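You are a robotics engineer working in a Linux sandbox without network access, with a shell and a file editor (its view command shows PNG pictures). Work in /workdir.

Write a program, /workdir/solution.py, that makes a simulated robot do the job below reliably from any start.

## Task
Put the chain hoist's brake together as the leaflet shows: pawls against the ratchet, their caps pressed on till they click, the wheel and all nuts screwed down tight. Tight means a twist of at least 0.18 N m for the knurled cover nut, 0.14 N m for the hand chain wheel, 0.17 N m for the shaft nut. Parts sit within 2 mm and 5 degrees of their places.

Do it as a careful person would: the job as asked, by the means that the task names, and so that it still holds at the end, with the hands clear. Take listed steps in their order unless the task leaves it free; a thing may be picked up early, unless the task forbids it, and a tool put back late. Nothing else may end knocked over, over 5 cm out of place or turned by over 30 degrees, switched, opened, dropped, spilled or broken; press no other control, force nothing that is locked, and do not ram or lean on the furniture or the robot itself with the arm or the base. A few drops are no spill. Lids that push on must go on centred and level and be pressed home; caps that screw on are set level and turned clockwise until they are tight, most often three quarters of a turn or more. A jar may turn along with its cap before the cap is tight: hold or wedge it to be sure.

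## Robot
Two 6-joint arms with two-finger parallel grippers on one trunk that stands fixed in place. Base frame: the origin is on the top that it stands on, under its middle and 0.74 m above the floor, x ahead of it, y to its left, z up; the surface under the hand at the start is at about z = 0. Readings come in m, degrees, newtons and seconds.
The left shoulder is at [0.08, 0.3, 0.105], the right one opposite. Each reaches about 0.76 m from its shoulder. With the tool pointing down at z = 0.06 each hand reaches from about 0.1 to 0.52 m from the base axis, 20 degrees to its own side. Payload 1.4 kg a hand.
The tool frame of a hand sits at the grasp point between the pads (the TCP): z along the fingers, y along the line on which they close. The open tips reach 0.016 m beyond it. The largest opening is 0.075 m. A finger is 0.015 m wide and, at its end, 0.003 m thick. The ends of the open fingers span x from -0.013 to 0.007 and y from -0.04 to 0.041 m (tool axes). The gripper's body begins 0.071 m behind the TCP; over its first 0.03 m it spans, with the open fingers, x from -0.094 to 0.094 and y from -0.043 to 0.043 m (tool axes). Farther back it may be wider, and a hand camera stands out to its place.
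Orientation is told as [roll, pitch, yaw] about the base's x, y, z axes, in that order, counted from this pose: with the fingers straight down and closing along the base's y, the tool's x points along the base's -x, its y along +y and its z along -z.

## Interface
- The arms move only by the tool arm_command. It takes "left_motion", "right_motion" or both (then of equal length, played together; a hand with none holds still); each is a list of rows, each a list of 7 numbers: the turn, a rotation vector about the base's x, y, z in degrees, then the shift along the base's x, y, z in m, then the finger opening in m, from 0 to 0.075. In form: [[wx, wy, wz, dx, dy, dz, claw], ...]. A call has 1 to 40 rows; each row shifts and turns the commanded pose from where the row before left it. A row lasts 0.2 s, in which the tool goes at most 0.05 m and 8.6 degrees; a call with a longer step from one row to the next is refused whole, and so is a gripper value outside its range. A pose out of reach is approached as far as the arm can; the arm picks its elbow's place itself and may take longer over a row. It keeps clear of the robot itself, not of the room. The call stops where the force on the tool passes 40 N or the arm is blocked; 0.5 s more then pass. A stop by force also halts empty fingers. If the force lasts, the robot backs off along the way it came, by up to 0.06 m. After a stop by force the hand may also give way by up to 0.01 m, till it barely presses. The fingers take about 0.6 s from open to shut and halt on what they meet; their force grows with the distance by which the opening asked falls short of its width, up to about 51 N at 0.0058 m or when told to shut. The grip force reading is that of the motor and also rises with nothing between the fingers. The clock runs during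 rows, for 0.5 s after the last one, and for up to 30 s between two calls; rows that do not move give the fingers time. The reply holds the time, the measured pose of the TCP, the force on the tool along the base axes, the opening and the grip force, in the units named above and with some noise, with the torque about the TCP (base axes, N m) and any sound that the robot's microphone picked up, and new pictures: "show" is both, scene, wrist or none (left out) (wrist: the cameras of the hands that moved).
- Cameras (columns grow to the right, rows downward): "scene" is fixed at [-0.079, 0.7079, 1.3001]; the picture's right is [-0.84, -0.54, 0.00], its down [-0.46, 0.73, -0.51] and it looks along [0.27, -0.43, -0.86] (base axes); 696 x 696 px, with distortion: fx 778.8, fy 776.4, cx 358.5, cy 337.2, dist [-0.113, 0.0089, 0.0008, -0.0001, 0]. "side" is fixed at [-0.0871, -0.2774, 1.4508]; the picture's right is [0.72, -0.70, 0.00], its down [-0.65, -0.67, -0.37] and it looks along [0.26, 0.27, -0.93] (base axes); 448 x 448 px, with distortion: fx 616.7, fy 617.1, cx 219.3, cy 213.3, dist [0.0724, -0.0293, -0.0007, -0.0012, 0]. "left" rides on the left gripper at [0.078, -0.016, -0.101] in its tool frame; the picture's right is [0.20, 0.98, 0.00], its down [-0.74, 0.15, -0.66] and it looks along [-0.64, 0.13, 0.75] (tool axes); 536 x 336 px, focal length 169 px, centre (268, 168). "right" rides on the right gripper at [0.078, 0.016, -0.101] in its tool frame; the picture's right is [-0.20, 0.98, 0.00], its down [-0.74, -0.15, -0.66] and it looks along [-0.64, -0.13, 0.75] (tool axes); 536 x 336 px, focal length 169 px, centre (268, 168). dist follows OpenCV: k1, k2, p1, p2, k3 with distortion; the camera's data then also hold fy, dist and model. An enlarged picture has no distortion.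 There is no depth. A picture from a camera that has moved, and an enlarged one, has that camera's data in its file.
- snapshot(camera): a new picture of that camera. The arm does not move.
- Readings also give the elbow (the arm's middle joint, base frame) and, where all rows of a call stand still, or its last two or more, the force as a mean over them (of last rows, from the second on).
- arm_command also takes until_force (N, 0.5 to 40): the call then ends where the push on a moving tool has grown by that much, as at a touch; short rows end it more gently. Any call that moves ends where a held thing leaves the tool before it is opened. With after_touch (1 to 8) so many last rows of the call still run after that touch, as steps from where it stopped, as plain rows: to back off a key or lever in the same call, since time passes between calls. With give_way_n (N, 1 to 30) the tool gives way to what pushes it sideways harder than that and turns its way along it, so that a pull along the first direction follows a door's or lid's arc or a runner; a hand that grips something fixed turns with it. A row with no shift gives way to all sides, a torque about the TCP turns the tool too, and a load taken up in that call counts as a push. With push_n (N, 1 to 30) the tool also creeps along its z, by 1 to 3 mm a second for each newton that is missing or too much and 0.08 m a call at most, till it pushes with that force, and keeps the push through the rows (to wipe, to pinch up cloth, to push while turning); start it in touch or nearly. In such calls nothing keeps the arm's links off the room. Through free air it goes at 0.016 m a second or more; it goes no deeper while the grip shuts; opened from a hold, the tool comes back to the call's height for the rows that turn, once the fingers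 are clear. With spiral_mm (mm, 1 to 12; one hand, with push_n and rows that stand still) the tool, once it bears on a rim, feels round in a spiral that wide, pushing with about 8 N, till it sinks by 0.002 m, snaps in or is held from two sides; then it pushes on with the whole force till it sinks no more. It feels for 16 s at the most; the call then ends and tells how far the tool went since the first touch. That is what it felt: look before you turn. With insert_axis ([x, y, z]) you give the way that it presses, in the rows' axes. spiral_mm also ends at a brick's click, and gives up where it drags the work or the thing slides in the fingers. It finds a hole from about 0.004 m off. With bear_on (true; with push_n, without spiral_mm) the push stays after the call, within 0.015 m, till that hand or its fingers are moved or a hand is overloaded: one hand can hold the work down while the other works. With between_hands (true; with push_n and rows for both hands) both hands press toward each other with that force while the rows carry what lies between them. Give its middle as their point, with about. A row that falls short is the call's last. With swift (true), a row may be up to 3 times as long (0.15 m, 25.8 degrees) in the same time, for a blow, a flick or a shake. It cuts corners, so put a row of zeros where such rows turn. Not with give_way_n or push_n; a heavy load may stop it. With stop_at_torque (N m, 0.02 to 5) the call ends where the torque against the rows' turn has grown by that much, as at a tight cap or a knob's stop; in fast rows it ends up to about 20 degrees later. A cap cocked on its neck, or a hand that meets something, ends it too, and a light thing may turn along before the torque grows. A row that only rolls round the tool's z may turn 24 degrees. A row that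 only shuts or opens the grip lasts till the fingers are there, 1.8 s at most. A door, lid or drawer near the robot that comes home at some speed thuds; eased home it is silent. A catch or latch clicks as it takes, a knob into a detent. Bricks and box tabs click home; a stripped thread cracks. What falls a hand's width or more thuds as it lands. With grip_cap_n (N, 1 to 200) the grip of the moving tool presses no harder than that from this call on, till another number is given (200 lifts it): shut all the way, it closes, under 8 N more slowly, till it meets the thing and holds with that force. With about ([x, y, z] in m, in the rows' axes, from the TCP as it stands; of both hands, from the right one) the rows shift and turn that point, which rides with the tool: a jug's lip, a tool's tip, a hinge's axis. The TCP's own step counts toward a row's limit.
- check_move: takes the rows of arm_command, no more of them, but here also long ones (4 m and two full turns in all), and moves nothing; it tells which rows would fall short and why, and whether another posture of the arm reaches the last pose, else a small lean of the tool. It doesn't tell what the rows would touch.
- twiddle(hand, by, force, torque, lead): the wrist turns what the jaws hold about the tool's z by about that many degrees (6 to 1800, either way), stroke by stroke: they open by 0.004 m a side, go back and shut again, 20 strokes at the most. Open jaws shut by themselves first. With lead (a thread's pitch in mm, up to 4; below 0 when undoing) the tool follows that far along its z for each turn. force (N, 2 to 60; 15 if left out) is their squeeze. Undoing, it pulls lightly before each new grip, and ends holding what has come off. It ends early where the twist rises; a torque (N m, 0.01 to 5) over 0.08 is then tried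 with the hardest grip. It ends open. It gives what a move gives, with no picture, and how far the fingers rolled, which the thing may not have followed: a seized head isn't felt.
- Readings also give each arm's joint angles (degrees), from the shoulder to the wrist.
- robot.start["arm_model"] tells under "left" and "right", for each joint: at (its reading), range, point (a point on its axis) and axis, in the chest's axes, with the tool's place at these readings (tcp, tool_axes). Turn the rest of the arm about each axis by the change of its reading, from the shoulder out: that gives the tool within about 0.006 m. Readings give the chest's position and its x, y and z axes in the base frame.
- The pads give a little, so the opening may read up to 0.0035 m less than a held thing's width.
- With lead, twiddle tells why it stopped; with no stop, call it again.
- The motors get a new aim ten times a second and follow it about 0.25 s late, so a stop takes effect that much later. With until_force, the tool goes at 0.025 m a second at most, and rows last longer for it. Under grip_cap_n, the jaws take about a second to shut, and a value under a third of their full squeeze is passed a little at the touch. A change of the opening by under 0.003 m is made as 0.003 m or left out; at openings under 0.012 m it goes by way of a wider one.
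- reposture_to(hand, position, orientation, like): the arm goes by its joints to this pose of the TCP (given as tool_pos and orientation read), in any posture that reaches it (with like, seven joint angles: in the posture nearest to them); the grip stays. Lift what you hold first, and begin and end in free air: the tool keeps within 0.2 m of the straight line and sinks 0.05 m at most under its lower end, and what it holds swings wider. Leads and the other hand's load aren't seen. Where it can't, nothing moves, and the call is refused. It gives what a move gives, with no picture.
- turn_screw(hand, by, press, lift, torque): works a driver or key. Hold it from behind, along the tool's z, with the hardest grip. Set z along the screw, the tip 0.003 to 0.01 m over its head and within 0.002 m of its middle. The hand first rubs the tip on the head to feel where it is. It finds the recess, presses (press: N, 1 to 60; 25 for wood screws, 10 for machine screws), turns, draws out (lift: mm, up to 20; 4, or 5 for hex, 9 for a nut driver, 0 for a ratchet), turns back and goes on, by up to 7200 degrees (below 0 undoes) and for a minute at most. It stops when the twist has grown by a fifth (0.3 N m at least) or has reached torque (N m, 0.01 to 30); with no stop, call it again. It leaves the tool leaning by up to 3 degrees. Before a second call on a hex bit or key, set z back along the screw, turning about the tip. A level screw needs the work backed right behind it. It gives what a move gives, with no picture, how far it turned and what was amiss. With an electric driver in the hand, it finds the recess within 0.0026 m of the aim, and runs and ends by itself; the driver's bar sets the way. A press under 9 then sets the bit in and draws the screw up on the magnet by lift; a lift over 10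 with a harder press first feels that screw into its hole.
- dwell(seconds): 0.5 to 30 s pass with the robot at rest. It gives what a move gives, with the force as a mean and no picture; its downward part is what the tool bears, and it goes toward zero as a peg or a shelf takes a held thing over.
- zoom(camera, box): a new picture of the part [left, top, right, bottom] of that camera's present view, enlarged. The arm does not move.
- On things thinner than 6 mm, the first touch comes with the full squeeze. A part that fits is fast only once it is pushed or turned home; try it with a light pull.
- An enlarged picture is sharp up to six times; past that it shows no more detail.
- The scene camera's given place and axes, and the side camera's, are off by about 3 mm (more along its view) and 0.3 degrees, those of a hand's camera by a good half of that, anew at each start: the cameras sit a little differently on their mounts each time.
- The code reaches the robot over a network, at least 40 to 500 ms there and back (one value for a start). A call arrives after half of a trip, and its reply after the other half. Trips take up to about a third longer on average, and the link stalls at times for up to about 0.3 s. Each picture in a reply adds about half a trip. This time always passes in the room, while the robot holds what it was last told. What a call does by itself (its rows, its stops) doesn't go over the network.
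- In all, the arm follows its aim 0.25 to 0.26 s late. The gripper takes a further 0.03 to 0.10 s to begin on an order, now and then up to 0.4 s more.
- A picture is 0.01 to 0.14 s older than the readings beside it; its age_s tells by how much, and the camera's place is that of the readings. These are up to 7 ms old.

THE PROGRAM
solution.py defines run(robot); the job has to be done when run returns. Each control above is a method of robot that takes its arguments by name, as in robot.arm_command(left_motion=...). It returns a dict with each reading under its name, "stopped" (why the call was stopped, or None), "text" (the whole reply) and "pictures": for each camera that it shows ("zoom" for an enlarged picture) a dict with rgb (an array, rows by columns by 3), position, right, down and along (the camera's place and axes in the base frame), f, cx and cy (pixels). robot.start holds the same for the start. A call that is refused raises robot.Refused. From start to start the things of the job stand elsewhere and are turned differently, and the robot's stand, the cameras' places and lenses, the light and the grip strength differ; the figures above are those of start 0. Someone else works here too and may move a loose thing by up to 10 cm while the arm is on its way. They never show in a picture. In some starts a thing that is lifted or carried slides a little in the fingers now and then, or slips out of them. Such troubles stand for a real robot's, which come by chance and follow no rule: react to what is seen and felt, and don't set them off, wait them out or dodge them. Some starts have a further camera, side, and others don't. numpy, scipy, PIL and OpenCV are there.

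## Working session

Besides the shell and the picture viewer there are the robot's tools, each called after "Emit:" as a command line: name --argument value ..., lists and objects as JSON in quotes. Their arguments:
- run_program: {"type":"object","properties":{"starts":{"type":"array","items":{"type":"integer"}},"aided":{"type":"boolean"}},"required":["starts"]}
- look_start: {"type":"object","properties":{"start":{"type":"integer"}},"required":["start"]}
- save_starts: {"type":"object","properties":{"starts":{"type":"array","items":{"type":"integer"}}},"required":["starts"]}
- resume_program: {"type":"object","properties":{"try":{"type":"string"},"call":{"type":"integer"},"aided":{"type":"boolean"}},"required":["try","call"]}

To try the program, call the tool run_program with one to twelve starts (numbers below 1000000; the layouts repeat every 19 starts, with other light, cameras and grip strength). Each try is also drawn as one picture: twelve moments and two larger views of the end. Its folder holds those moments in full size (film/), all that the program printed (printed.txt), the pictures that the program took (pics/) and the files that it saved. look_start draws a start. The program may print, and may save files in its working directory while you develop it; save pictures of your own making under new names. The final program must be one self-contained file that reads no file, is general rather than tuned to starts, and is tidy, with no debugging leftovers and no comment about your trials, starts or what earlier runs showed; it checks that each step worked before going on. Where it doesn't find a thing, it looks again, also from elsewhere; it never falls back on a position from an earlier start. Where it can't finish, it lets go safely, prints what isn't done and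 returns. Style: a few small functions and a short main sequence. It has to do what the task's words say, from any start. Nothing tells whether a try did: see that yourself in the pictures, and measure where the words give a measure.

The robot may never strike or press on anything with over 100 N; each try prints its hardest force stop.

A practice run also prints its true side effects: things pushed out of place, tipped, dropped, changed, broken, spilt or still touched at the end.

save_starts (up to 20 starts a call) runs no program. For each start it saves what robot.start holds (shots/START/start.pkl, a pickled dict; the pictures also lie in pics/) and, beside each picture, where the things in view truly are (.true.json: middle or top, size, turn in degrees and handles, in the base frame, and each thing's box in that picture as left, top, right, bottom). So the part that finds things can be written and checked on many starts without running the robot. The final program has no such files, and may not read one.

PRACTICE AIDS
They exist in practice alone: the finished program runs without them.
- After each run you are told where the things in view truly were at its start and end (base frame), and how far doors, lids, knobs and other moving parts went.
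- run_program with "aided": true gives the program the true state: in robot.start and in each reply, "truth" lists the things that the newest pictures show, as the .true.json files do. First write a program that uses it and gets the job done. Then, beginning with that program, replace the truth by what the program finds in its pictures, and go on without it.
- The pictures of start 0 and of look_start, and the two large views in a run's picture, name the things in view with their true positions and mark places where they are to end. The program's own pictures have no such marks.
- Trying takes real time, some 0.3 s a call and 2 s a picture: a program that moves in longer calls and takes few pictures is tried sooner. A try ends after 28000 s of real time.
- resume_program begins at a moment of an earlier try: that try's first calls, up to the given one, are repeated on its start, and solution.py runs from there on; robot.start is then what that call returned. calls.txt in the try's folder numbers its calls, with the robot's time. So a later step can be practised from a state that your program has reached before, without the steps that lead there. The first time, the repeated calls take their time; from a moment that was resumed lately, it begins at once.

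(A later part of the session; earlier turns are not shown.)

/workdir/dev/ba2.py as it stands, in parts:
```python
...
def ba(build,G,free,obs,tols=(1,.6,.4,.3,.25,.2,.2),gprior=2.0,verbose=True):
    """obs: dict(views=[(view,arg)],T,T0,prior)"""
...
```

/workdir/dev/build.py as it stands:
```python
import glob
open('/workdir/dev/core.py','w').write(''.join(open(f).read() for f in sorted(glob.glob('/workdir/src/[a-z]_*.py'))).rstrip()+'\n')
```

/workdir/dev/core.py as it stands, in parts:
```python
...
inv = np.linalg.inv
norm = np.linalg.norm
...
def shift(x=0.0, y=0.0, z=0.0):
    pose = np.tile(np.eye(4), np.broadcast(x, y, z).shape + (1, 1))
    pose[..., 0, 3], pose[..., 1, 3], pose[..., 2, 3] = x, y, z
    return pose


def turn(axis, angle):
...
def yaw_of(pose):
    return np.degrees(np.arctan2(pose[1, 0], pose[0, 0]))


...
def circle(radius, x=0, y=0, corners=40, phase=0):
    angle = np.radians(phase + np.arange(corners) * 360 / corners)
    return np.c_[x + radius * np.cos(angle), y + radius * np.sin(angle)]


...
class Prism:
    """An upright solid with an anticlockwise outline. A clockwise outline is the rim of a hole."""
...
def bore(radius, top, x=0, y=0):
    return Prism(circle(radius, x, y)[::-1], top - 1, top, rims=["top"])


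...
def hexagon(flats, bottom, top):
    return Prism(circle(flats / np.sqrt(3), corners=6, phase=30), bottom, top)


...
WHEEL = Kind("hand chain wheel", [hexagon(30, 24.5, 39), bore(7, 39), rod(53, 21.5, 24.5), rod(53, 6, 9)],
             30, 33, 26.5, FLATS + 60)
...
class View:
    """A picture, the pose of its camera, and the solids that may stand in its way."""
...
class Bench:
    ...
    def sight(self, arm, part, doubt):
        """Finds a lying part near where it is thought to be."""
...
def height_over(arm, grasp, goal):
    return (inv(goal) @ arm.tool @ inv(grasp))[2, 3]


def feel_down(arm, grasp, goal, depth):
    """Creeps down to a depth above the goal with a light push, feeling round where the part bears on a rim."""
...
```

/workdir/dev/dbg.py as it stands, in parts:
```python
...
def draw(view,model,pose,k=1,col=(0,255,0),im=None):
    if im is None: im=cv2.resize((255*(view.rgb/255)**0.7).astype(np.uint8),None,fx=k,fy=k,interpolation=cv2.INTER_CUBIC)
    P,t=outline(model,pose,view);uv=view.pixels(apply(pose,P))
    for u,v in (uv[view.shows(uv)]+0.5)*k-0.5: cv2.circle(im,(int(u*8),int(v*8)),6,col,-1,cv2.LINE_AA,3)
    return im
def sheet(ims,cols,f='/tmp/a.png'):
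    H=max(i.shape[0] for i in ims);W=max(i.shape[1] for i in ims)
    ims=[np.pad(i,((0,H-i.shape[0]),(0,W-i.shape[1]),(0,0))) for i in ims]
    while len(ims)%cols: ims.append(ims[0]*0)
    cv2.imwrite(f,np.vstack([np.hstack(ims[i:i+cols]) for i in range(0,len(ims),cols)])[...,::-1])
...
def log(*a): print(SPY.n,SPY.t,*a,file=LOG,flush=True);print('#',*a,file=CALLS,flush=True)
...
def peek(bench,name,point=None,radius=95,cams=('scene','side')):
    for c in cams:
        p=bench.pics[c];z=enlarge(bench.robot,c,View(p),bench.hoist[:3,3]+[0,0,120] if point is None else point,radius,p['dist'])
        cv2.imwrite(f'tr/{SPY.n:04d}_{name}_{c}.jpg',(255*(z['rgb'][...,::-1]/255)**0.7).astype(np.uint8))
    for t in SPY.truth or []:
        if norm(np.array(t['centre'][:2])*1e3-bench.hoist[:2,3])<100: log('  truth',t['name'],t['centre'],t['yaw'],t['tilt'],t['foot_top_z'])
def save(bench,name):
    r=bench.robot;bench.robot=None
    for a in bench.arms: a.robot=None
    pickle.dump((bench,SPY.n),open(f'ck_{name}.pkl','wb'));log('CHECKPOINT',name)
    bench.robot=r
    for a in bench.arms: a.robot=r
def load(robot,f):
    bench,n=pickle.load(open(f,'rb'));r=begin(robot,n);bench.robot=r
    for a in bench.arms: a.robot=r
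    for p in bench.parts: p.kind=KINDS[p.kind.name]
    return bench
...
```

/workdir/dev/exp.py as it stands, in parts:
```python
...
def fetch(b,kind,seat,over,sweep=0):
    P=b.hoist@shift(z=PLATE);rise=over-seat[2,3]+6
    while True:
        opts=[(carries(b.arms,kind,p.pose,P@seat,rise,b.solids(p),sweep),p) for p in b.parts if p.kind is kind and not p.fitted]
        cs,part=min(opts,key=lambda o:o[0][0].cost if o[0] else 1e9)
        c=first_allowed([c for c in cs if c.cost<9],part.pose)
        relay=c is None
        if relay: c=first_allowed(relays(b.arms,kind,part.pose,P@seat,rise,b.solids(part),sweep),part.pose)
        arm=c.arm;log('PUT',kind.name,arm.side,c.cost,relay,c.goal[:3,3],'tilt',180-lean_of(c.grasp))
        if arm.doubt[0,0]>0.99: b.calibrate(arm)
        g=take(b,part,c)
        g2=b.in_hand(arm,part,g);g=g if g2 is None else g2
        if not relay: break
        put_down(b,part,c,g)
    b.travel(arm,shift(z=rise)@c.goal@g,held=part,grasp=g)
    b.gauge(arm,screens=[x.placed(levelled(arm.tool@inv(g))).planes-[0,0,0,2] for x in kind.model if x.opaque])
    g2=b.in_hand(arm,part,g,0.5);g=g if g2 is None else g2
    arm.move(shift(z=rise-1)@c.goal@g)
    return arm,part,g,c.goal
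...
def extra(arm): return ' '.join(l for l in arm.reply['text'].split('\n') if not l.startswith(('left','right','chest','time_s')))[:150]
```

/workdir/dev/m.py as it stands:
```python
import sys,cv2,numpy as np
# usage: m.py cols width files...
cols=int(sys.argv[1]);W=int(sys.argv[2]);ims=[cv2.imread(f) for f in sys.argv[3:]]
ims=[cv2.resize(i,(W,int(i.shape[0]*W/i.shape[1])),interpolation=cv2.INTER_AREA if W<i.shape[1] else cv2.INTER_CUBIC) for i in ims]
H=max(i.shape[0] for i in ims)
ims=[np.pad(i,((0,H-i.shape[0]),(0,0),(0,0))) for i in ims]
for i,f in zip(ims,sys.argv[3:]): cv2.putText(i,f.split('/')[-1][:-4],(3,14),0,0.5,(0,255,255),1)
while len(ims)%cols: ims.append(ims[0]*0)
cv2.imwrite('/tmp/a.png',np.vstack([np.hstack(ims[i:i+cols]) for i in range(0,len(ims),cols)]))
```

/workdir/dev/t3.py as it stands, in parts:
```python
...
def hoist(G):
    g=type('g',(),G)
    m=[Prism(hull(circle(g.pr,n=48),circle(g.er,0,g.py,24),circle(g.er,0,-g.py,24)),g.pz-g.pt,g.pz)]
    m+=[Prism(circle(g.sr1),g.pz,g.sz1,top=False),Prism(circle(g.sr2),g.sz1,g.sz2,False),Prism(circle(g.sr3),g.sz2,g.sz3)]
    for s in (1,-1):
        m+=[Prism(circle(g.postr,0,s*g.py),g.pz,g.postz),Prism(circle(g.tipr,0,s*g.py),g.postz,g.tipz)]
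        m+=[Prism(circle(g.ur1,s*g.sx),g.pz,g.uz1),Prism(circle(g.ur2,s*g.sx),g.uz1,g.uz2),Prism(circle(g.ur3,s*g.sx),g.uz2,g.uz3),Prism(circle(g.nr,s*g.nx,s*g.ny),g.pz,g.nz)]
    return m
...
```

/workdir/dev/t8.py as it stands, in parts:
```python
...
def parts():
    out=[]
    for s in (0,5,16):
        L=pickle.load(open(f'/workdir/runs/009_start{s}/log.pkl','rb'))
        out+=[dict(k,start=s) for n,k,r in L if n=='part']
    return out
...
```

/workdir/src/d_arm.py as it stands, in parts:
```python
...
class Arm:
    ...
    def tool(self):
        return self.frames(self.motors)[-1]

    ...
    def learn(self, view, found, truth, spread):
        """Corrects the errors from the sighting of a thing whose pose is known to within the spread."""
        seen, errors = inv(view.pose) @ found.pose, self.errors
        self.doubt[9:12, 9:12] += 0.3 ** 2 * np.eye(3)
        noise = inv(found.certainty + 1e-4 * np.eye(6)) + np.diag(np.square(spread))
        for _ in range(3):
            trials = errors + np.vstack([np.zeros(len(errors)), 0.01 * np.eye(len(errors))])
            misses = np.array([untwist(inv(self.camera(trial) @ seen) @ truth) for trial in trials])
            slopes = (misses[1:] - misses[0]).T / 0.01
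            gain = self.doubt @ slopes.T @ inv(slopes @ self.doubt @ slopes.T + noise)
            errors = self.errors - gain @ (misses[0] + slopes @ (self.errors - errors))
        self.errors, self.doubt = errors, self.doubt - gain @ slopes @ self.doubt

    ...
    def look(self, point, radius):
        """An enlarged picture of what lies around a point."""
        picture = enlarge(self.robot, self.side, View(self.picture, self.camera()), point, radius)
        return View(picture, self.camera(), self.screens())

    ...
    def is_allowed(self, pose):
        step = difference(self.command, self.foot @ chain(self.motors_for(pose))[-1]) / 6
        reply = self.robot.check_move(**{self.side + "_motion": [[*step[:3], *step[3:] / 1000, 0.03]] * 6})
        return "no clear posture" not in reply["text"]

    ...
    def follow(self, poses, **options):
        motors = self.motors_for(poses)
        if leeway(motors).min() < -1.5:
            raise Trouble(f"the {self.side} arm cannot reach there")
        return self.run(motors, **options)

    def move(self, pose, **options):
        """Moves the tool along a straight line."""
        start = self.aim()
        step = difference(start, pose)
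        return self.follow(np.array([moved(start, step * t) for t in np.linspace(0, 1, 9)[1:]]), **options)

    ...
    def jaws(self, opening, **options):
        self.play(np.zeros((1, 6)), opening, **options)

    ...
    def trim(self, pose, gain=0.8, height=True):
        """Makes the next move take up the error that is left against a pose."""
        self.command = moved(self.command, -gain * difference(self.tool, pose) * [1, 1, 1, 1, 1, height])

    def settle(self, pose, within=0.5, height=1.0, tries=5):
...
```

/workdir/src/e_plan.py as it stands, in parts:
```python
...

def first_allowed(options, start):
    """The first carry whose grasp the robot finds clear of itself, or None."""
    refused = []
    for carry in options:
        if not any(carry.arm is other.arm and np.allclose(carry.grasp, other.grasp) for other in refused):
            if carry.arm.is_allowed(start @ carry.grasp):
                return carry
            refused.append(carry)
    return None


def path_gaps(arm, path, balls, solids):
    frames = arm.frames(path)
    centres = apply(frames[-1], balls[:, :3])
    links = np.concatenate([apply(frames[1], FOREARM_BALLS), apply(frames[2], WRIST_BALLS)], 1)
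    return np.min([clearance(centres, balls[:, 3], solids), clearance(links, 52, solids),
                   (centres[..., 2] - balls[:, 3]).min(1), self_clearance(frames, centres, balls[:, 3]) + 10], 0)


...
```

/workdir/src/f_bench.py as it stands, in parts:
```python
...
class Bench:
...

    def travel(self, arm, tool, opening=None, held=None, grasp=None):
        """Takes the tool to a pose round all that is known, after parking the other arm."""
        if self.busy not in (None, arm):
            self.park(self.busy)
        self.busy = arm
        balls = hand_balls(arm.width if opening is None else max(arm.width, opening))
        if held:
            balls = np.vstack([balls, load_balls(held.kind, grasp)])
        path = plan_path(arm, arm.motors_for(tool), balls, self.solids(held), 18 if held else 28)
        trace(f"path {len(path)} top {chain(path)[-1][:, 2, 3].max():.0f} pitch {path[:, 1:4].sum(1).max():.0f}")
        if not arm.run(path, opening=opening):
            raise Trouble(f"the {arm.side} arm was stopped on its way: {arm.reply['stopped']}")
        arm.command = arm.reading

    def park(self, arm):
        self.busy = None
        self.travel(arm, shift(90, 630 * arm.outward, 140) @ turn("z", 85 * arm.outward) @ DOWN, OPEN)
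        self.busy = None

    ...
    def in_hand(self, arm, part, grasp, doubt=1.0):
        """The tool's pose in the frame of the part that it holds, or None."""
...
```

```bash
cd /workdir/runs/019_start0; grep -v "truth \(brake hub\|friction\|bronze\|ratchet\)" dev.txt | grep -v "sight\|gauge" | cut -c1-250
```

```text
232 0 PUT pawl cap left 1.6552210417527071 False [313.  50. 101.] tilt 25.0
232 0 path 23 top 226 pitch 157
243 275.8 grip left w 13.6 [ 314.44 -179.21   18.61]
245 276.9 held left 0.77 [-0.2   0.56 -0.    0.16  0.52  0.69] [ 316.8  -182.68   29.88]
245 276.9 path 27 top 162 pitch 155
248 279.9 held left 0.79 [-0.03  0.12 -0.   -0.09 -0.02  0.  ] [310.83  51.57 117.15]
250 282.3 feel [-0.25  0.03  8.  ] 4 [1.5, -0.8, 1.5]
251 283.5 feel [0.92 0.63 3.22] 4 [-0.2, -0.7, 1.4]
252 284.7 feel [1.09 0.1  0.35] 4 [0.9, -2.2, 7.0]
253 284.7 held left 0.79 [-0.06  0.36 -0.   -0.33 -0.13  0.14] [313.23  49.28 101.49]
253 284.7   truth pawl [0.398, 0.057, 0.097] 93.0 7 [0.09, 0.103]
253 284.7   truth pawl [0.322, 0.043, 0.097] -88.0 6 [0.09, 0.103]
253 284.7   truth pawl cap [0.313, 0.05, 0.109] -69.0 1 [0.102, 0.115]
254 286.7 press 10 [ 1.02  0.07 -0.32] [-1.1, 0.0, 11.8] 
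255 286.7 held left 0.78 [-0.05  0.2  -0.   -0.28 -0.09  0.12] [313.23  49.3  100.8 ]
255 286.7   truth pawl [0.398, 0.057, 0.097] 93.0 7 [0.09, 0.103]
255 286.7   truth pawl [0.322, 0.043, 0.097] -88.0 5 [0.091, 0.103]
255 286.7   truth pawl cap [0.313, 0.05, 0.108] -69.0 1 [0.102, 0.115]
256 288.6 press 15 [ 1.02  0.46 -0.87] [-1.8, 1.9, 16.4] 
257 288.6 held left 0.78 [-0.14  0.21 -0.   -0.24 -0.08  0.09] [313.62  49.4  100.22]
257 288.6   truth pawl [0.398, 0.057, 0.097] 93.0 7 [0.09, 0.103]
257 288.6   truth pawl [0.322, 0.043, 0.097] -88.0 5 [0.091, 0.103]
257 288.6   truth pawl cap [0.313, 0.05, 0.108] -69.0 2 [0.102, 0.114]
258 290.6 press 20 [ 0.69  0.32 -2.54] [-2.7, 3.9, 21.0] heard: snap
259 290.6 held left 0.78 [-0.15  0.64  0.   -0.27 -0.09  0.17] [313.35  49.68  98.63]
259 290.6   truth pawl [0.398, 0.057, 0.097] 93.0 7 [0.09, 0.103]
259 290.6   truth pawl [0.322, 0.043, 0.097] -87.0 1 [0.092, 0.101]
259 290.6   truth pawl cap [0.313, 0.05, 0.107] -69.0 1 [0.101, 0.114]
260 292.6 press 25 [ 0.84  0.34 -6.4 ] [-4.7, 4.6, 25.4] 
261 292.6 held left 0.78 [-0.46  1.32 -0.   -0.24 -0.    0.21] [313.52  49.55  94.81]
261 292.6   truth pawl [0.398, 0.057, 0.097] 93.0 7 [0.09, 0.103]
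261 292.6   truth pawl [0.322, 0.043, 0.097] -87.0 1 [0.092, 0.101]
261 292.6   truth pawl cap [0.313, 0.05, 0.107] -69.0 0 [0.101, 0.113]
262 294.6 press 30 [-0.24 -0.46 -9.41] [-7.4, 6.9, 30.4] 
263 294.6 held left 0.75 [-0.66  1.93  0.   -0.22  0.04  0.44] [312.44  50.29  92.03]
263 294.6   truth pawl [0.398, 0.057, 0.097] 93.0 7 [0.09, 0.103]
263 294.6   truth pawl [0.322, 0.043, 0.097] -87.0 0 [0.093, 0.101]
263 294.6   truth pawl cap [0.313, 0.05, 0.107] -69.0 1 [0.101, 0.113]
267 298.0 placed left 0.72 [-0.04  0.17 -0.27  0.33 -0.74 -0.03] [312.42  49.44 100.97]
268 298.0   truth pawl [0.398, 0.057, 0.097] 93.0 7 [0.09, 0.103]
268 298.0   truth pawl [0.322, 0.044, 0.097] -86.0 2 [0.092, 0.102]
268 298.0   truth pawl cap [0.313, 0.05, 0.107] -69.0 0 [0.102, 0.113]
270 298.0 PUT pawl cap left 4.187291217632361 False [407.  50. 101.] tilt 35.0
270 298.0 path 18 top 163 pitch 154
281 308.6 grip left w 0.0 [ 128.21 -214.99   32.6 ]
283 309.8 held left 0.31 [-0.65 -0.39 -0.17 -0.33  2.1   3.31] [ 122.14 -221.92   29.71]
283 309.8 path 24 top 227 pitch 152
286 313.7 held left 0.21 [-0.23 -0.27  0.01 -0.21  0.06  0.6 ] [403.77  52.32 128.97]
288 316.2 feel [-1.15  0.14  6.9 ] 4 [3.5, -1.5, 1.6]
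289 317.4 feel [-0.89  0.07  1.41] 4 [3.0, -2.8, 0.7]
290 317.4 held left 0.13 [-0.22  0.46 -0.09  2.57  0.83 -1.02] [405.32  49.09 101.39]
290 317.4   truth pawl [0.398, 0.057, 0.097] 93.0 7 [0.09, 0.103]
290 317.4   truth pawl [0.322, 0.044, 0.097] -86.0 2 [0.092, 0.102]
290 317.4   truth pawl cap [0.313, 0.05, 0.107] -69.0 0 [0.102, 0.113]
291 319.3 press 10 [-1.04  0.14 -9.74] [-6.1, 4.5, 10.5] 
292 319.3 held left 0.18 [-0.12  0.31  0.13  1.52  0.45 -0.69] [406.54  49.39  90.56]
292 319.3   truth pawl [0.398, 0.057, 0.097] 93.0 7 [0.09, 0.103]
292 319.3   truth pawl [0.322, 0.044, 0.097] -86.0 2 [0.092, 0.102]
292 319.3   truth pawl cap [0.313, 0.05, 0.107] -69.0 0 [0.102, 0.113]
293 321.3 press 15 [ -0.68   0.61 -10.47] [-5.6, 3.6, 17.3] 
294 321.3 held left 0.18 [-0.09  0.12 -0.07  1.41  0.86 -0.23] [406.27  48.52  90.29]
294 321.3   truth pawl [0.398, 0.057, 0.097] 93.0 7 [0.09, 0.103]
294 321.3   truth pawl [0.322, 0.044, 0.097] -86.0 2 [0.092, 0.102]
294 321.3   truth pawl cap [0.313, 0.05, 0.107] -69.0 0 [0.102, 0.113]
295 323.3 press 20 [ -0.45   0.81 -11.37] [-6.1, 5.7, 19.7] 
296 323.3 held left 0.18 [-0.06  0.1  -0.21  1.59  0.7  -0.38] [405.87  48.48  89.24]
296 323.3   truth pawl [0.398, 0.057, 0.097] 93.0 7 [0.09, 0.103]
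296 323.3   truth pawl [0.322, 0.044, 0.097] -86.0 2 [0.092, 0.102]
296 323.3   truth pawl cap [0.313, 0.05, 0.107] -69.0 0 [0.102, 0.113]
297 325.3 press 25 [ -0.5    0.71 -15.91] [-7.2, 6.8, 24.9] 
298 325.3 held left 0.18 [-0.04  0.05  0.13  0.72  0.49 -0.11] [406.78  48.79  84.99]
298 325.3   truth pawl [0.398, 0.057, 0.097] 93.0 7 [0.09, 0.103]
298 325.3   truth pawl [0.322, 0.044, 0.097] -86.0 2 [0.092, 0.102]
298 325.3   truth pawl cap [0.313, 0.05, 0.107] -69.0 0 [0.102, 0.113]
299 327.3 press 30 [  1.1    0.31 -18.5 ] [-8.0, 9.8, 30.8] 
300 327.3 held left 0.19 [ 0.02  0.08  0.03  0.71  0.3  -0.26] [405.2   49.38  82.24]
300 327.3   truth pawl [0.398, 0.057, 0.097] 93.0 7 [0.09, 0.103]
300 327.3   truth pawl [0.322, 0.044, 0.097] -86.0 2 [0.092, 0.102]
300 327.3   truth pawl cap [0.313, 0.05, 0.107] -69.0 0 [0.102, 0.113]
304 330.4 placed left 0.0 [ 0.  0. -0.  0.  0.  0.] [407.  50. 101.]
305 330.4   truth pawl [0.398, 0.057, 0.097] 93.0 7 [0.09, 0.103]
305 330.4   truth pawl [0.322, 0.044, 0.097] -86.0 2 [0.092, 0.102]
305 330.4   truth pawl cap [0.313, 0.05, 0.107] -69.0 0 [0.102, 0.113]
305 330.4 CHECKPOINT caps
306 330.4 PUT hand chain wheel right 5.931373797360132 True [ 268.96 -177.36    0.  ] tilt 19.99999999999997
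306 330.4 path 48 top 155 pitch 184
307 337.1 path 46 top 143 pitch 178
314 347.4 grip right w 30.1 [ 495.61 -108.61   44.55]
316 348.6 held right 0.52 [ 0.18 -0.3  -0.07 -0.63 -0.02 -0.74] [ 495.31 -108.17   23.71]
316 348.6 path 27 top 104 pitch 162
326 356.9 PUT hand chain wheel right 5.215532436131655 True [ 278.13 -162.83    0.  ] tilt 19.99999999999997
326 356.9 path 4 top 97 pitch 160
334 364.8 grip right w 30.1 [ 263.37 -179.6    43.35]
336 365.9 held right 0.52 [ 0.31 -0.48 -0.24  0.22  0.38  0.37] [ 265.29 -179.96   27.99]
336 365.9 path 4 top 76 pitch 160
346 372.4 PUT hand chain wheel right 5.366151377479564 True [ 265.12 -204.27    0.  ] tilt 19.99999999999997
346 372.4 path 4 top 98 pitch 160
355 380.6 grip right w 30.1 [ 275.16 -164.08   43.67]
357 381.8 held right 0.53 [ 0.38 -0.29 -0.05  0.09  0.25 -0.38] [ 274.68 -164.34   27.76]
357 381.8 path 12 top 77 pitch 162
367 389.8 PUT hand chain wheel right 5.327368109613112 True [ 278.65 -195.77    0.  ] tilt 19.99999999999997
367 389.8 path 4 top 97 pitch 163
377 399.9 grip right w 30.1 [ 258.09 -203.69   43.91]
379 401.1 held right 0.51 [ 0.26 -0.3   0.04 -0.35 -0.07 -0.19] [ 258.45 -205.74   27.27]
379 401.1 path 16 top 78 pitch 163
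389 408.8 PUT hand chain wheel right 5.2367090382224095 True [ 266.92 -164.13    0.  ] tilt 19.99999999999997
389 408.8 path 4 top 98 pitch 160
399 418.3 grip right w 30.1 [ 273.51 -197.46   43.95]
401 419.5 held right 0.51 [ 0.15 -0.51  0.11 -0.23 -0.08  0.46] [ 274.49 -197.62   27.61]
401 419.5 path 6 top 77 pitch 160
411 426.4 PUT hand chain wheel right 5.060281184042 True [ 265.56 -158.49    0.  ] tilt 19.99999999999997
411 426.4 path 4 top 98 pitch 160
422 437.1 grip right w 30.1 [ 263.93 -164.37   43.89]
424 438.3 held right 0.52 [ 0.16 -0.37 -0.3   0.1   0.47  0.46] [ 262.89 -163.53   28.48]
424 438.3 path 4 top 77 pitch 160
434 445.1 PUT hand chain wheel right 5.06824289997704 True [ 276.92 -149.11    0.  ] tilt 19.99999999999997
434 445.1 path 4 top 98 pitch 160
444 454.7 grip right w 30.1 [ 261.68 -161.19   44.66]
446 455.9 held right 0.53 [ 0.35 -0.21 -0.2  -0.13  0.39  0.34] [ 260.72 -161.13   28.27]
446 455.9 path 4 top 78 pitch 160
456 462.6 PUT hand chain wheel right 4.994645961657201 True [ 273.9  -153.09    0.  ] tilt 19.99999999999997
456 462.6 path 4 top 98 pitch 160
465 471.4 grip right w 30.1 [ 272.14 -151.72   43.8 ]
467 472.6 held right 0.53 [ 0.23 -0.47  0.16  0.33  0.39  0.1 ] [ 273.81 -151.04   28.  ]
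467 472.6 path 4 top 78 pitch 160
477 479.2 PUT hand chain wheel right 5.069948420070159 True [ 251.48 -147.5     0.  ] tilt 19.99999999999997
477 479.2 path 4 top 98 pitch 160
485 487.2 grip right w 30.1 [ 269.37 -157.08   43.52]
487 488.4 held right 0.52 [ 0.25 -0.25 -0.53  0.37  0.67  0.14] [ 270.46 -156.29   28.04]
487 488.4 path 4 top 77 pitch 160
497 495.2 PUT hand chain wheel right 5.221595483577236 True [ 264.53 -165.8     0.  ] tilt 19.99999999999997
497 495.2 path 4 top 98 pitch 160
505 503.6 grip right w 30.1 [ 245.99 -153.53   43.53]
507 504.8 held right 0.5 [ 0.18 -0.22 -0.29  0.06  0.32  0.11] [ 246.54 -153.99   26.25]
507 504.8 path 4 top 77 pitch 160
517 511.3 PUT hand chain wheel right 5.300485016443426 True [ 263.77 -178.53    0.  ] tilt 19.99999999999997
517 511.3 path 4 top 98 pitch 160
524 518.3 grip right w 30.1 [ 261.81 -168.05   43.6 ]
526 519.5 held right 0.5 [ 0.12 -0.23  0.06  0.46  0.6  -0.12] [ 263.59 -167.81   27.78]
526 519.5 path 12 top 77 pitch 161
536 526.6 PUT hand chain wheel right 5.21739884906741 True [ 276.01 -175.22    0.  ] tilt 19.99999999999997
536 526.6 path 4 top 97 pitch 161
544 534.2 grip right w 30.1 [ 256.08 -179.57   43.68]
546 535.4 held right 0.52 [ 0.05 -0.37 -0.16  0.08  0.54 -0.02] [ 258.77 -180.43   26.68]
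546 535.4 path 10 top 77 pitch 161
556 542.4 PUT hand chain wheel right 5.365847018197983 True [ 281.56 -149.35    0.  ] tilt 19.99999999999997
556 542.4 path 4 top 98 pitch 159
566 553.1 grip right w 30.1 [ 272.28 -178.95   43.49]
568 554.2 held right 0.52 [ 0.33 -0.18 -0.43  0.02  0.41 -0.02] [ 272.52 -178.65   27.83]
568 554.2 path 4 top 77 pitch 160
578 560.8 PUT hand chain wheel right 5.284986273115682 True [ 250.74 -171.75    0.  ] tilt 19.99999999999997
578 560.8 path 4 top 98 pitch 159
588 570.5 grip right w 30.1 [ 278.06 -152.64   44.05]
590 571.6 held right 0.53 [ 0.52 -0.15 -0.08 -0.1   0.39  0.2 ] [ 276.49 -151.36   27.81]
590 571.6 path 12 top 77 pitch 162
```

```bash
cd /workdir; python3 - <<'E'
s=open('src/e_plan.py').read()
i=s.index('def first_allowed');j=s.index('def path_gaps')
s=s[:i]+s[j:]
open('src/e_plan.py','w').write(s)
s=open('src/f_bench.py').read()
s=s.replace('''        if self.busy not in (None, arm):
            self.park(self.busy)
        self.busy = arm
''','''        self.make_way(arm)
        self.busy = arm
''').replace('''    def travel(self''','''    def make_way(self, arm):
        if self.busy not in (None, arm):
            self.park(self.busy)

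    def first_allowed(self, options, start):
        """The first of the carries whose grasp the robot finds clear of itself, or None."""
        refused = []
        for carry in options:
            if not any(carry.arm is other.arm and np.allclose(carry.grasp, other.grasp) for other in refused):
                self.make_way(carry.arm)
                if carry.arm.is_allowed(start @ carry.grasp):
                    return carry
                refused.append(carry)
        return None

    def travel(self''')
open('src/f_bench.py','w').write(s)
s=open('dev/exp.py').read()
s=s.replace("first_allowed(","b.first_allowed(").replace("while True:","for _ in range(3):")
s+='''
def tru(b,name):
    return [(t['centre'],t['yaw'],t['tilt'],t['foot_top_z']) for t in dbg.SPY.truth if t['name']==name and norm(np.array(t['centre'][:2])*1e3-b.hoist[:2,3])<100]
def screw_exp(b,arm,part,g,goal,n,torque=0.3,sub=2):
    kind=part.kind;tight=0
    for k in range(n):
        h=height_over(arm,g,goal)
        arm.trim(shift(z=h)@goal@g,0.7,height=False)
        for j in range(sub):
            A=np.linspace(120*j/sub,120*(j+1)/sub,7)[1:]
            ok=arm.follow(shift(z=h-2)@goal@turn('z',-A)@g,stop_at_torque=torque,swing=5)
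            now=inv(goal)@arm.tool@inv(g)
            log('stroke',k,j,ok,'yaw %.1f'%yaw_of(now),now[:3,3],arm.reply[arm.side+'_contact_force'],arm.reply[arm.side+'_torque'],'w %.1f'%arm.width,extra(arm)[:110])
            if not ok: break
        arm.look(goal[:3,3],40);log('   ',tru(b,kind.name))
        if not ok: return yaw_of(now)
        h=now[2,3]
        arm.move(shift(z=h)@goal@turn('z',-120)@g,opening=None)
        arm.jaws(kind.width+14)
        arm.follow(shift(z=h+0.5)@goal@turn('z',np.linspace(-110,0,12))@g)
        arm.settle(shift(z=h)@goal@g,0.7,0.7,3)
        arm.jaws(0)
import dbg
'''
open('dev/exp.py','w').write(s)
E
python3 dev/build.py
cat > solution.py <<'E'
import sys; sys.path.insert(0,'/workdir/dev')
from exp import *
def run(robot):
    b=load(robot,'/workdir/runs/019_start0/ck_caps.pkl')
    arm,part,g,goal=fetch(b,WHEEL,shift(z=18),72,120)
    h=feel_down(arm,g,goal,6)
    b.in_hand(arm,part,g);peek(b,'held',cams=['side'])
    save(b,'wheel');pickle.dump((g,goal,b.parts.index(part),arm.side),open('hold.pkl','wb'))
    screw_exp(b,arm,part,g,goal,16)
    save(b,'wheel2')
E
```

```text
(no output)
```

Emit:
resume_program --try "019_start0" --call 305 --aided true

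```text
start 0: the program ran to its end; ended at 521 s after 86 calls; force stops 0; side effects: hb body is still touched; picture: runs/020_start0/film.png
truly, at the start (base frame, m): brake hub middle [0.356, 0.449, 0.03], turned -123.0 degrees; friction disc middle [0.433, 0.403, 0.023], turned -123.0 degrees; friction disc middle [0.387, 0.331, 0.023], turned -123.0 degrees; bronze bush middle [0.313, 0.382, 0.024], turned -123.0 degrees; ratchet ring middle [0.338, 0.256, 0.024], turned -123.0 degrees; check washer middle [0.272, 0.32, 0.023], turned -123.0 degrees; pawl middle [0.218, -0.125, 0.004], turned -79.0 degrees; pawl middle [0.311, -0.098, 0.004], turned -75.0 degrees; wheel guard middle [0.45, -0.26, 0.009], turned 173.0 degrees; pawl cap middle [0.317, -0.181, 0.006], turned -78.0 degrees; knurled cover nut middle [0.382, -0.164, 0.007], turned -86.0 degrees; pawl cap middle [0.127, -0.219, 0.006], turned 119.0 degrees; knurled cover nut middle [0.279, -0.396, 0.007], turned 31.0 degrees; hand chain wheel middle [0.499, -0.104, 0.02], turned -2.0 degrees; shaft nut middle [0.1, -0.002, 0.006], turned -113.0 degrees; brake parts rest middle [0.348, 0.354, 0.011], turned -123.0 degrees
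truly, at the end (base frame, m): brake hub middle [0.36, 0.05, 0.094], turned 167.0 degrees; friction disc middle [0.36, 0.049, 0.093], turned 177.0 degrees; friction disc middle [0.36, 0.05, 0.102], turned -174.0 degrees; ratchet ring middle [0.361, 0.05, 0.097], turned -179.0 degrees; check washer middle [0.272, 0.32, 0.023], turned -123.0 degrees; pawl middle [0.398, 0.057, 0.097], turned 93.0 degrees; pawl middle [0.322, 0.044, 0.097], turned -86.0 degrees; wheel guard middle [0.45, -0.26, 0.009], turned 173.0 degrees; pawl cap middle [0.313, 0.05, 0.107], turned -69.0 degrees; knurled cover nut middle [0.382, -0.164, 0.007], turned -86.0 degrees; pawl cap middle [0.127, -0.219, 0.006], turned 119.0 degrees; knurled cover nut middle [0.279, -0.396, 0.007], turned 31.0 degrees; hand chain wheel middle [0.36, 0.05, 0.135], turned -70.0 degrees; shaft nut middle [0.1, -0.002, 0.006], turned -113.0 degrees; brake parts rest middle [0.348, 0.354, 0.011], turned -123.0 degrees; chalk flask middle [0.1, -0.98, 0.051], turned -90.0 degrees
```

```bash
cd /workdir/runs/020_start0; grep -v "truth \|sight\|gauge\|path" dev.txt | cut -c1-210 | head -80
```

```text
307 336.8 PUT hand chain wheel right 6.1436328769229185 True [ 262.38 -183.26    0.  ] tilt 19.99999999999997
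318 349.6 grip right w 30.1 [ 494.58 -109.11   42.98]
320 350.8 held right 0.52 [ 0.44 -0.16  0.3  -0.59  0.14 -0.54] [ 495.49 -107.52   25.28]
327 363.1 PUT hand chain wheel left 3.9126280680474843 False [360.  50. 103.] tilt 40.0
338 378.9 grip left w 30.1 [ 263.09 -173.91   42.71]
340 380.1 held left 0.45 [-0.3  -0.29 -0.79  0.07  0.23  0.93] [ 264.64 -171.82   24.31]
343 384.1 held left 0.45 [ 0.    0.13  0.01  0.07  0.12 -0.  ] [352.13  45.93 160.52]
345 386.9 feel [ 1.13  0.54 50.68] 4 [1.9, -4.2, -1.0]
346 388.3 feel [ 1.35 -0.78 45.99] 4 [1.9, -2.7, -1.0]
347 389.5 feel [ 1.11  1.09 41.11] 4 [3.3, -4.4, -0.7]
349 407.4 feel [ 3.07 -0.91 39.79] 3 [-2.0, -3.5, 8.2]
351 425.6 feel [ 2.71 -0.76 38.81] 2 [-3.5, 2.2, 3.6]
353 443.8 feel [ 1.77 -0.72 39.1 ] 1 [-0.4, -2.6, 10.9]
355 461.5 feel [ 0.29 -0.37 38.6 ] 0 [0.8, -2.7, 10.9]
356 461.5 held left 0.45 [ 0.03  0.1   0.02 -0.14  0.02  0.05] [360.36  49.88 141.65]
357 461.5 CHECKPOINT wheel
358 465.2 stroke 0 0 True yaw -59.8 [-2.74 -0.26 38.88] [-0.7, -0.8, 7.9] [0.15, 0.06, 0.06] w 30.1 
359 468.4 stroke 0 1 True yaw -120.5 [-1.82  0.37 32.16] [-3.9, -0.3, -7.5] [-0.05, -0.09, 0.09] w 30.1 
360 468.4     [([0.359, 0.05, 0.156], -70.0, 3, [0.134, 0.178])]
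367 480.6 stroke 1 0 True yaw -59.4 [ 0.11 -0.13 28.52] [-3.0, 2.9, -2.1] [0.0, -0.09, 0.08] w 0.0 
368 483.8 stroke 1 1 True yaw -119.3 [ 1.48 -0.73 29.52] [-0.7, -0.4, -0.2] [0.05, -0.01, 0.05] w 0.0 
369 483.8     [([0.36, 0.05, 0.135], -70.0, 0, [0.116, 0.155])]
374 494.1 stroke 2 0 True yaw -59.7 [-0.88  0.02 29.02] [-0.6, -0.4, 0.9] [0.02, 0.0, 0.03] w 0.0 
375 497.2 stroke 2 1 True yaw -119.5 [ 0.33 -0.46 30.25] [-3.4, 0.8, -3.2] [0.06, -0.09, 0.04] w 0.0 
376 497.2     [([0.36, 0.05, 0.135], -70.0, 0, [0.116, 0.155])]
382 508.5 stroke 3 0 True yaw -59.5 [-1.7   1.37 27.96] [-0.5, -1.2, 0.8] [0.04, 0.06, 0.06] w 0.0 
383 511.7 stroke 3 1 True yaw -119.8 [-0.19  0.67 28.51] [-3.6, 0.9, -1.2] [0.03, -0.01, 0.02] w 0.0 
384 511.7     [([0.36, 0.05, 0.135], -70.0, 0, [0.116, 0.155])]
390 520.4 stroke 4 0 False yaw -1.2 [ 0.52 -0.95 26.42] [-1.2, 4.7, 0.0] [-0.02, 0.04, -0.09] w 8.8 stopped in row 2 (left hand): the torque grew by the amount asked; the commanded pose is now the measured one
391 520.4     [([0.36, 0.05, 0.135], -70.0, 0, [0.116, 0.155])]
391 520.4 CHECKPOINT wheel2
```

```bash
cd /workdir/runs/020_start0; grep "gauge\|sight" dev.txt | cut -c1-150; cd tr; python3 /workdir/dev/m.py 3 480 $(ls *sight.jpg | tail -1) 0340_held.jpg 0342_gauge.jpg 0343_held.jpg 0356_held.jpg 0357_held_side.jpg
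```

```text
309 342.0 sight right 0.5 [ 0.09 -0.57  0.11  0.67 -2.45  1.26] [ 499.58 -106.47    1.26]
311 343.3 sight right 0.46 [ 0.05 -0.59 -0.6   0.18 -0.45  1.33] [ 499.16 -107.06    1.33]
329 370.6 sight left 0.5 [-0.21 -0.43  0.49  0.08  3.49  1.42] [ 265.22 -179.2     1.42]
331 372.5 sight left 0.5 [-0.16 -0.24  0.24  0.37  0.5   0.29] [ 266.27 -179.02    0.29]
342 384.1 gauge left 0.49 [0.07 0.23 0.11 1.84 2.47 0.1 ] [361.84  52.47 110.1 ]
```

View /tmp/a.png

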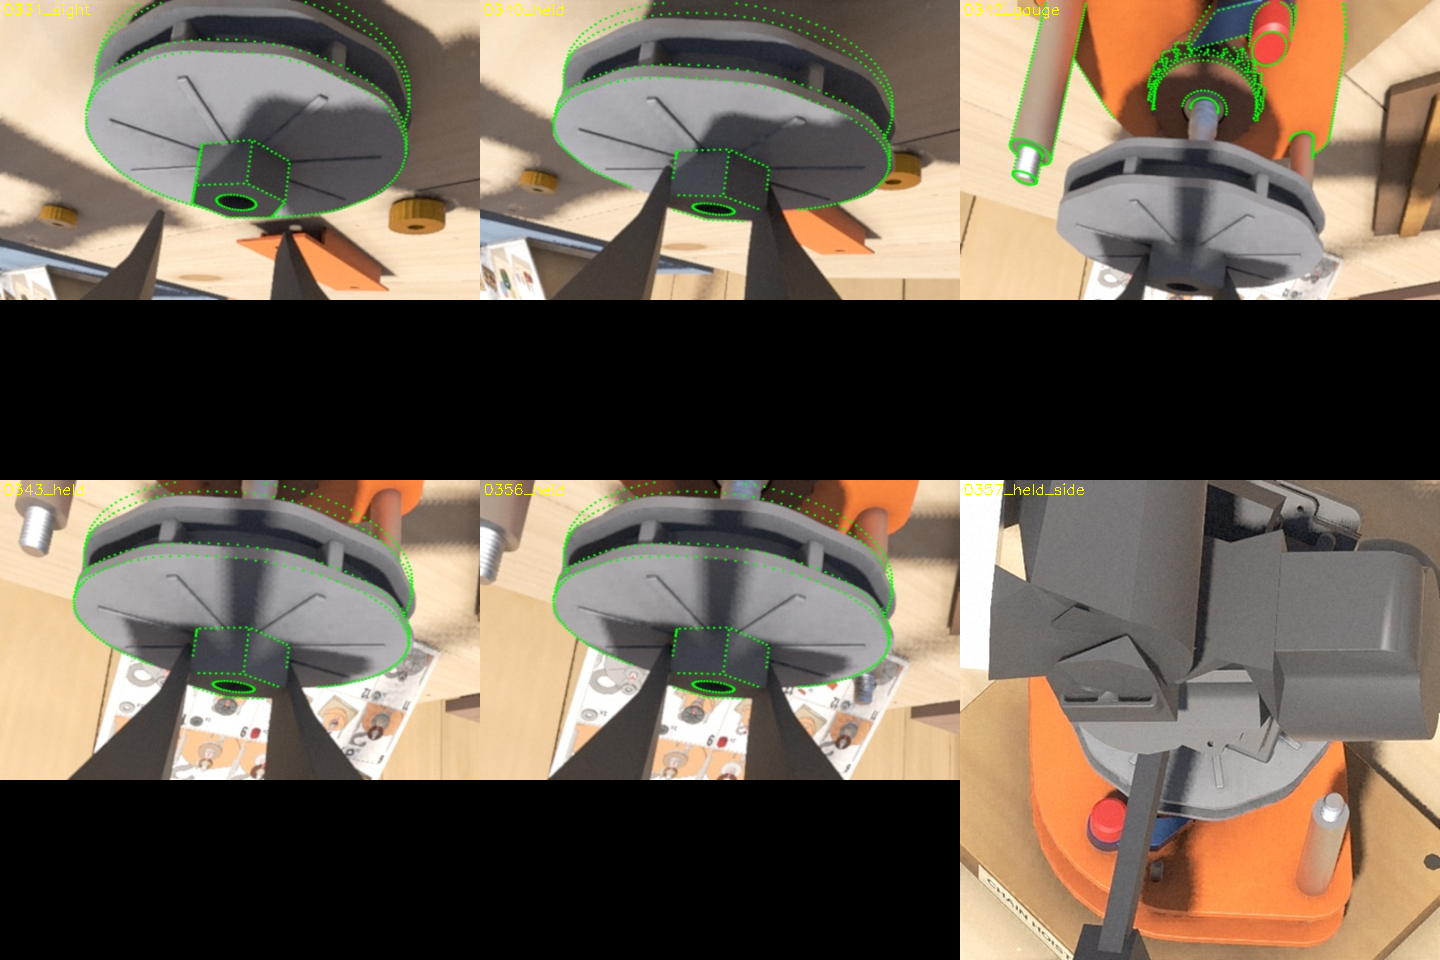

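```bash
cd /workdir/dev; cat ba2.py | head -70
```

```text
from dbg import *
def eqs(models,pose,view,tol,eps):
    e=edge_equations(models[0],pose,view,tol)
    if e is None: return None
    P,t=outline(models[0],pose,view);ins=view.shows(view.pixels(apply(pose,P)))
    F=[]
    for m in models[1:]:
        P2,_=outline(m,pose,view)
        D=(P2-P)[ins]/eps if P2.shape==P.shape else 0*P[ins]
        D[np.abs(D).max(1)>20]=0
        F.append((D*e[0][:,3:]).sum(1))
    return (np.array(F).T,*e)
def ba(build,G,free,obs,tols=(1,.6,.4,.3,.25,.2,.2),gprior=2.0,verbose=True):
    """obs: dict(views=[(view,arg)],T,T0,prior)"""
    G=dict(G);G0=dict(G);n=len(free);eps=1e-4
    for tol in tols:
        N=n+6*len(obs);A0=np.zeros((N,N));b0=np.zeros(N);R=[];cache={}
        A0[:n,:n]=np.eye(n)/gprior**2;b0[:n]=[(G0[k]-G[k])/gprior**2 for k in free]
        for j,o in enumerate(obs):
            sl=slice(n+6*j,n+6*j+6)
            A0[sl,sl]=np.diag(1/np.square(o['prior']));b0[sl]=-A0[sl,sl]@untwist(inv(o['T0'])@o['T'])
            for v,arg in o['views']:
                if arg not in cache: cache[arg]=[build(G,arg)]+[build({**G,k:G[k]+eps},arg) for k in free]
                e=eqs(cache[arg],o['T'],v,tol,eps)
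                if e is None: continue
                F=np.zeros((len(e[1]),N));F[:,:n]=e[0];F[:,sl]=e[1];R.append((F,*e[2:]))
        J,at,w,fs=(np.concatenate(c) for c in zip(*R));x=np.zeros(N)
        for _ in range(15):
            p=w*np.exp(-0.5*(at-(J@x)[:,None])**2);tot=p.sum(1);k=fs*tot/(tot+0.3)/4
            A=A0+J.T@(J*k[:,None]);x=np.linalg.solve(A,b0+J.T@(k*(p*at).sum(1)/(tot+1e-9)))
        for i,k in enumerate(free): G[k]+=x[i]
        for j,o in enumerate(obs): o['T']=o['T']@twist(x[n+6*j:n+6*j+6])
    sd=np.sqrt(np.diag(inv(A)))[:n]
    if verbose: print(round(p.max(1)@fs/fs.sum(),3),' '.join(f'{k}={G[k]:.2f}({s:.2f})' for k,s in zip(free,sd)))
    return G
```

```bash
cd /workdir/dev; cat >> ba2.py <<'E'
def load_obs(files,prior=[1.5,1.5,5,3,3,3]):
    obs=[]
    for f in files:
        what,(p,pose,scr),model,found,guess,*_=pickle.load(open(f,'rb'))
        obs.append(dict(views=[(View(p,pose,scr),0)],T=found.pose,T0=found.pose,prior=prior))
    return obs
E
cat > t13.py <<'E'
from ba2 import *
import glob
fs=[f for f in sorted(glob.glob('../runs/020_start0/tr/*.pkl')) if 'gauge' not in f]+sorted(glob.glob('../runs/019_start0/tr/03[1-9]*sight.pkl'))[:8]
for N,ph in ((12,0),(12,15),(16,0),(18,0),(10,0)):
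    obs=load_obs(fs)
    def build(G,a): return [hexagon(G['af'],G['t1'],39),bore(G['b'],39),Prism(circle(G['R'],corners=N,phase=ph),G['b1'],G['t1']),Prism(circle(G['R'],corners=N,phase=ph),G['b0'],G['t0'])]
    G=ba(build,dict(af=30,b=7,R=53,t1=24.5,b1=21.5,t0=12,b0=9),['af','b','R','t1','b1','t0','b0'],obs,tols=(1.5,1,.6,.4,.3,.25))
    if (N,ph)==(12,0): sheet([draw(o['views'][0][0],build(G,0),o['T']) for o in obs[1:5]],2)
E
OMP_NUM_THREADS=1 python3 t13.py
```

```text
0.561 af=30.10(0.15) b=6.99(0.05) R=54.41(0.27) t1=23.54(0.09) b1=23.46(0.09) t0=11.77(0.14) b0=11.77(0.15)
0.39 af=30.21(0.16) b=7.11(0.05) R=55.05(0.27) t1=24.53(0.08) b1=24.45(0.09) t0=12.99(0.14) b0=12.99(0.15)
0.426 af=30.05(0.16) b=7.04(0.05) R=53.87(0.26) t1=24.04(0.08) b1=23.85(0.09) t0=12.34(0.14) b0=12.36(0.15)
0.437 af=30.13(0.15) b=7.05(0.05) R=53.84(0.26) t1=23.99(0.08) b1=23.82(0.09) t0=12.36(0.14) b0=12.38(0.15)
0.396 af=30.21(0.15) b=7.07(0.05) R=55.64(0.27) t1=23.98(0.08) b1=23.85(0.09) t0=12.57(0.14) b0=12.60(0.15)
```

View /tmp/a.png

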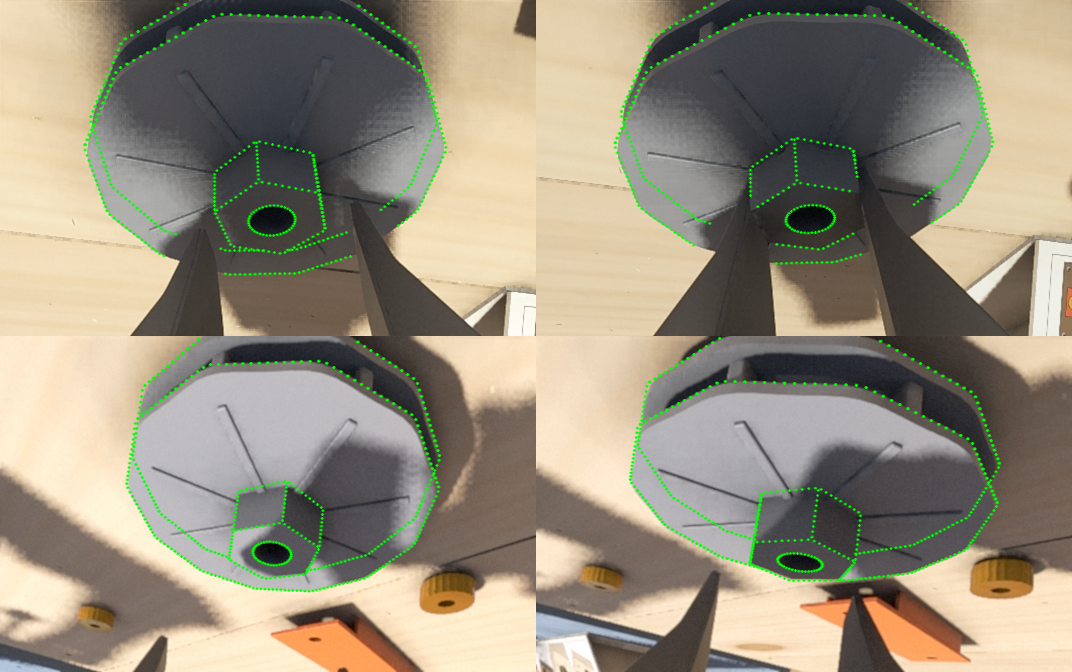

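```bash
cd /workdir/dev; cat > t13.py <<'E'
from ba2 import *
import glob
fs=[f for f in sorted(glob.glob('../runs/020_start0/tr/*.pkl')) if 'gauge' not in f]+sorted(glob.glob('../runs/019_start0/tr/03[1-9]*sight.pkl'))[:8]
for t1,t0 in ((25.5,14),(26.5,15)):
    obs=load_obs(fs)
    def build(G,a): return [hexagon(G['af'],G['t1'],39),bore(G['b'],39),Prism(circle(G['R'],corners=12),G['t1']-G['d'],G['t1']),Prism(circle(G['R'],corners=12),G['t0']-G['d'],G['t0'])]
    G=ba(build,dict(af=30,b=7,R=53,t1=t1,t0=t0,d=3),['t1','t0'],obs,tols=(1,.6,.4))
    G=ba(build,G,['af','b','t1','t0','d'],obs,tols=(.4,.3,.25,.2))
sheet([draw(o['views'][0][0],build(G,0),o['T']) for o in obs[2:6:3]],2)
E
OMP_NUM_THREADS=1 python3 t13.py
```

```text
0.696 t1=25.50(2.00) t0=14.23(0.06)
0.604 af=29.66(0.04) b=6.94(0.03) t1=25.50(2.00) t0=14.32(0.03) d=2.63(0.03)
0.666 t1=25.31(0.06) t0=14.19(0.08)
0.595 af=29.65(0.04) b=6.94(0.03) t1=25.15(0.03) t0=14.01(0.05) d=2.53(0.03)
```

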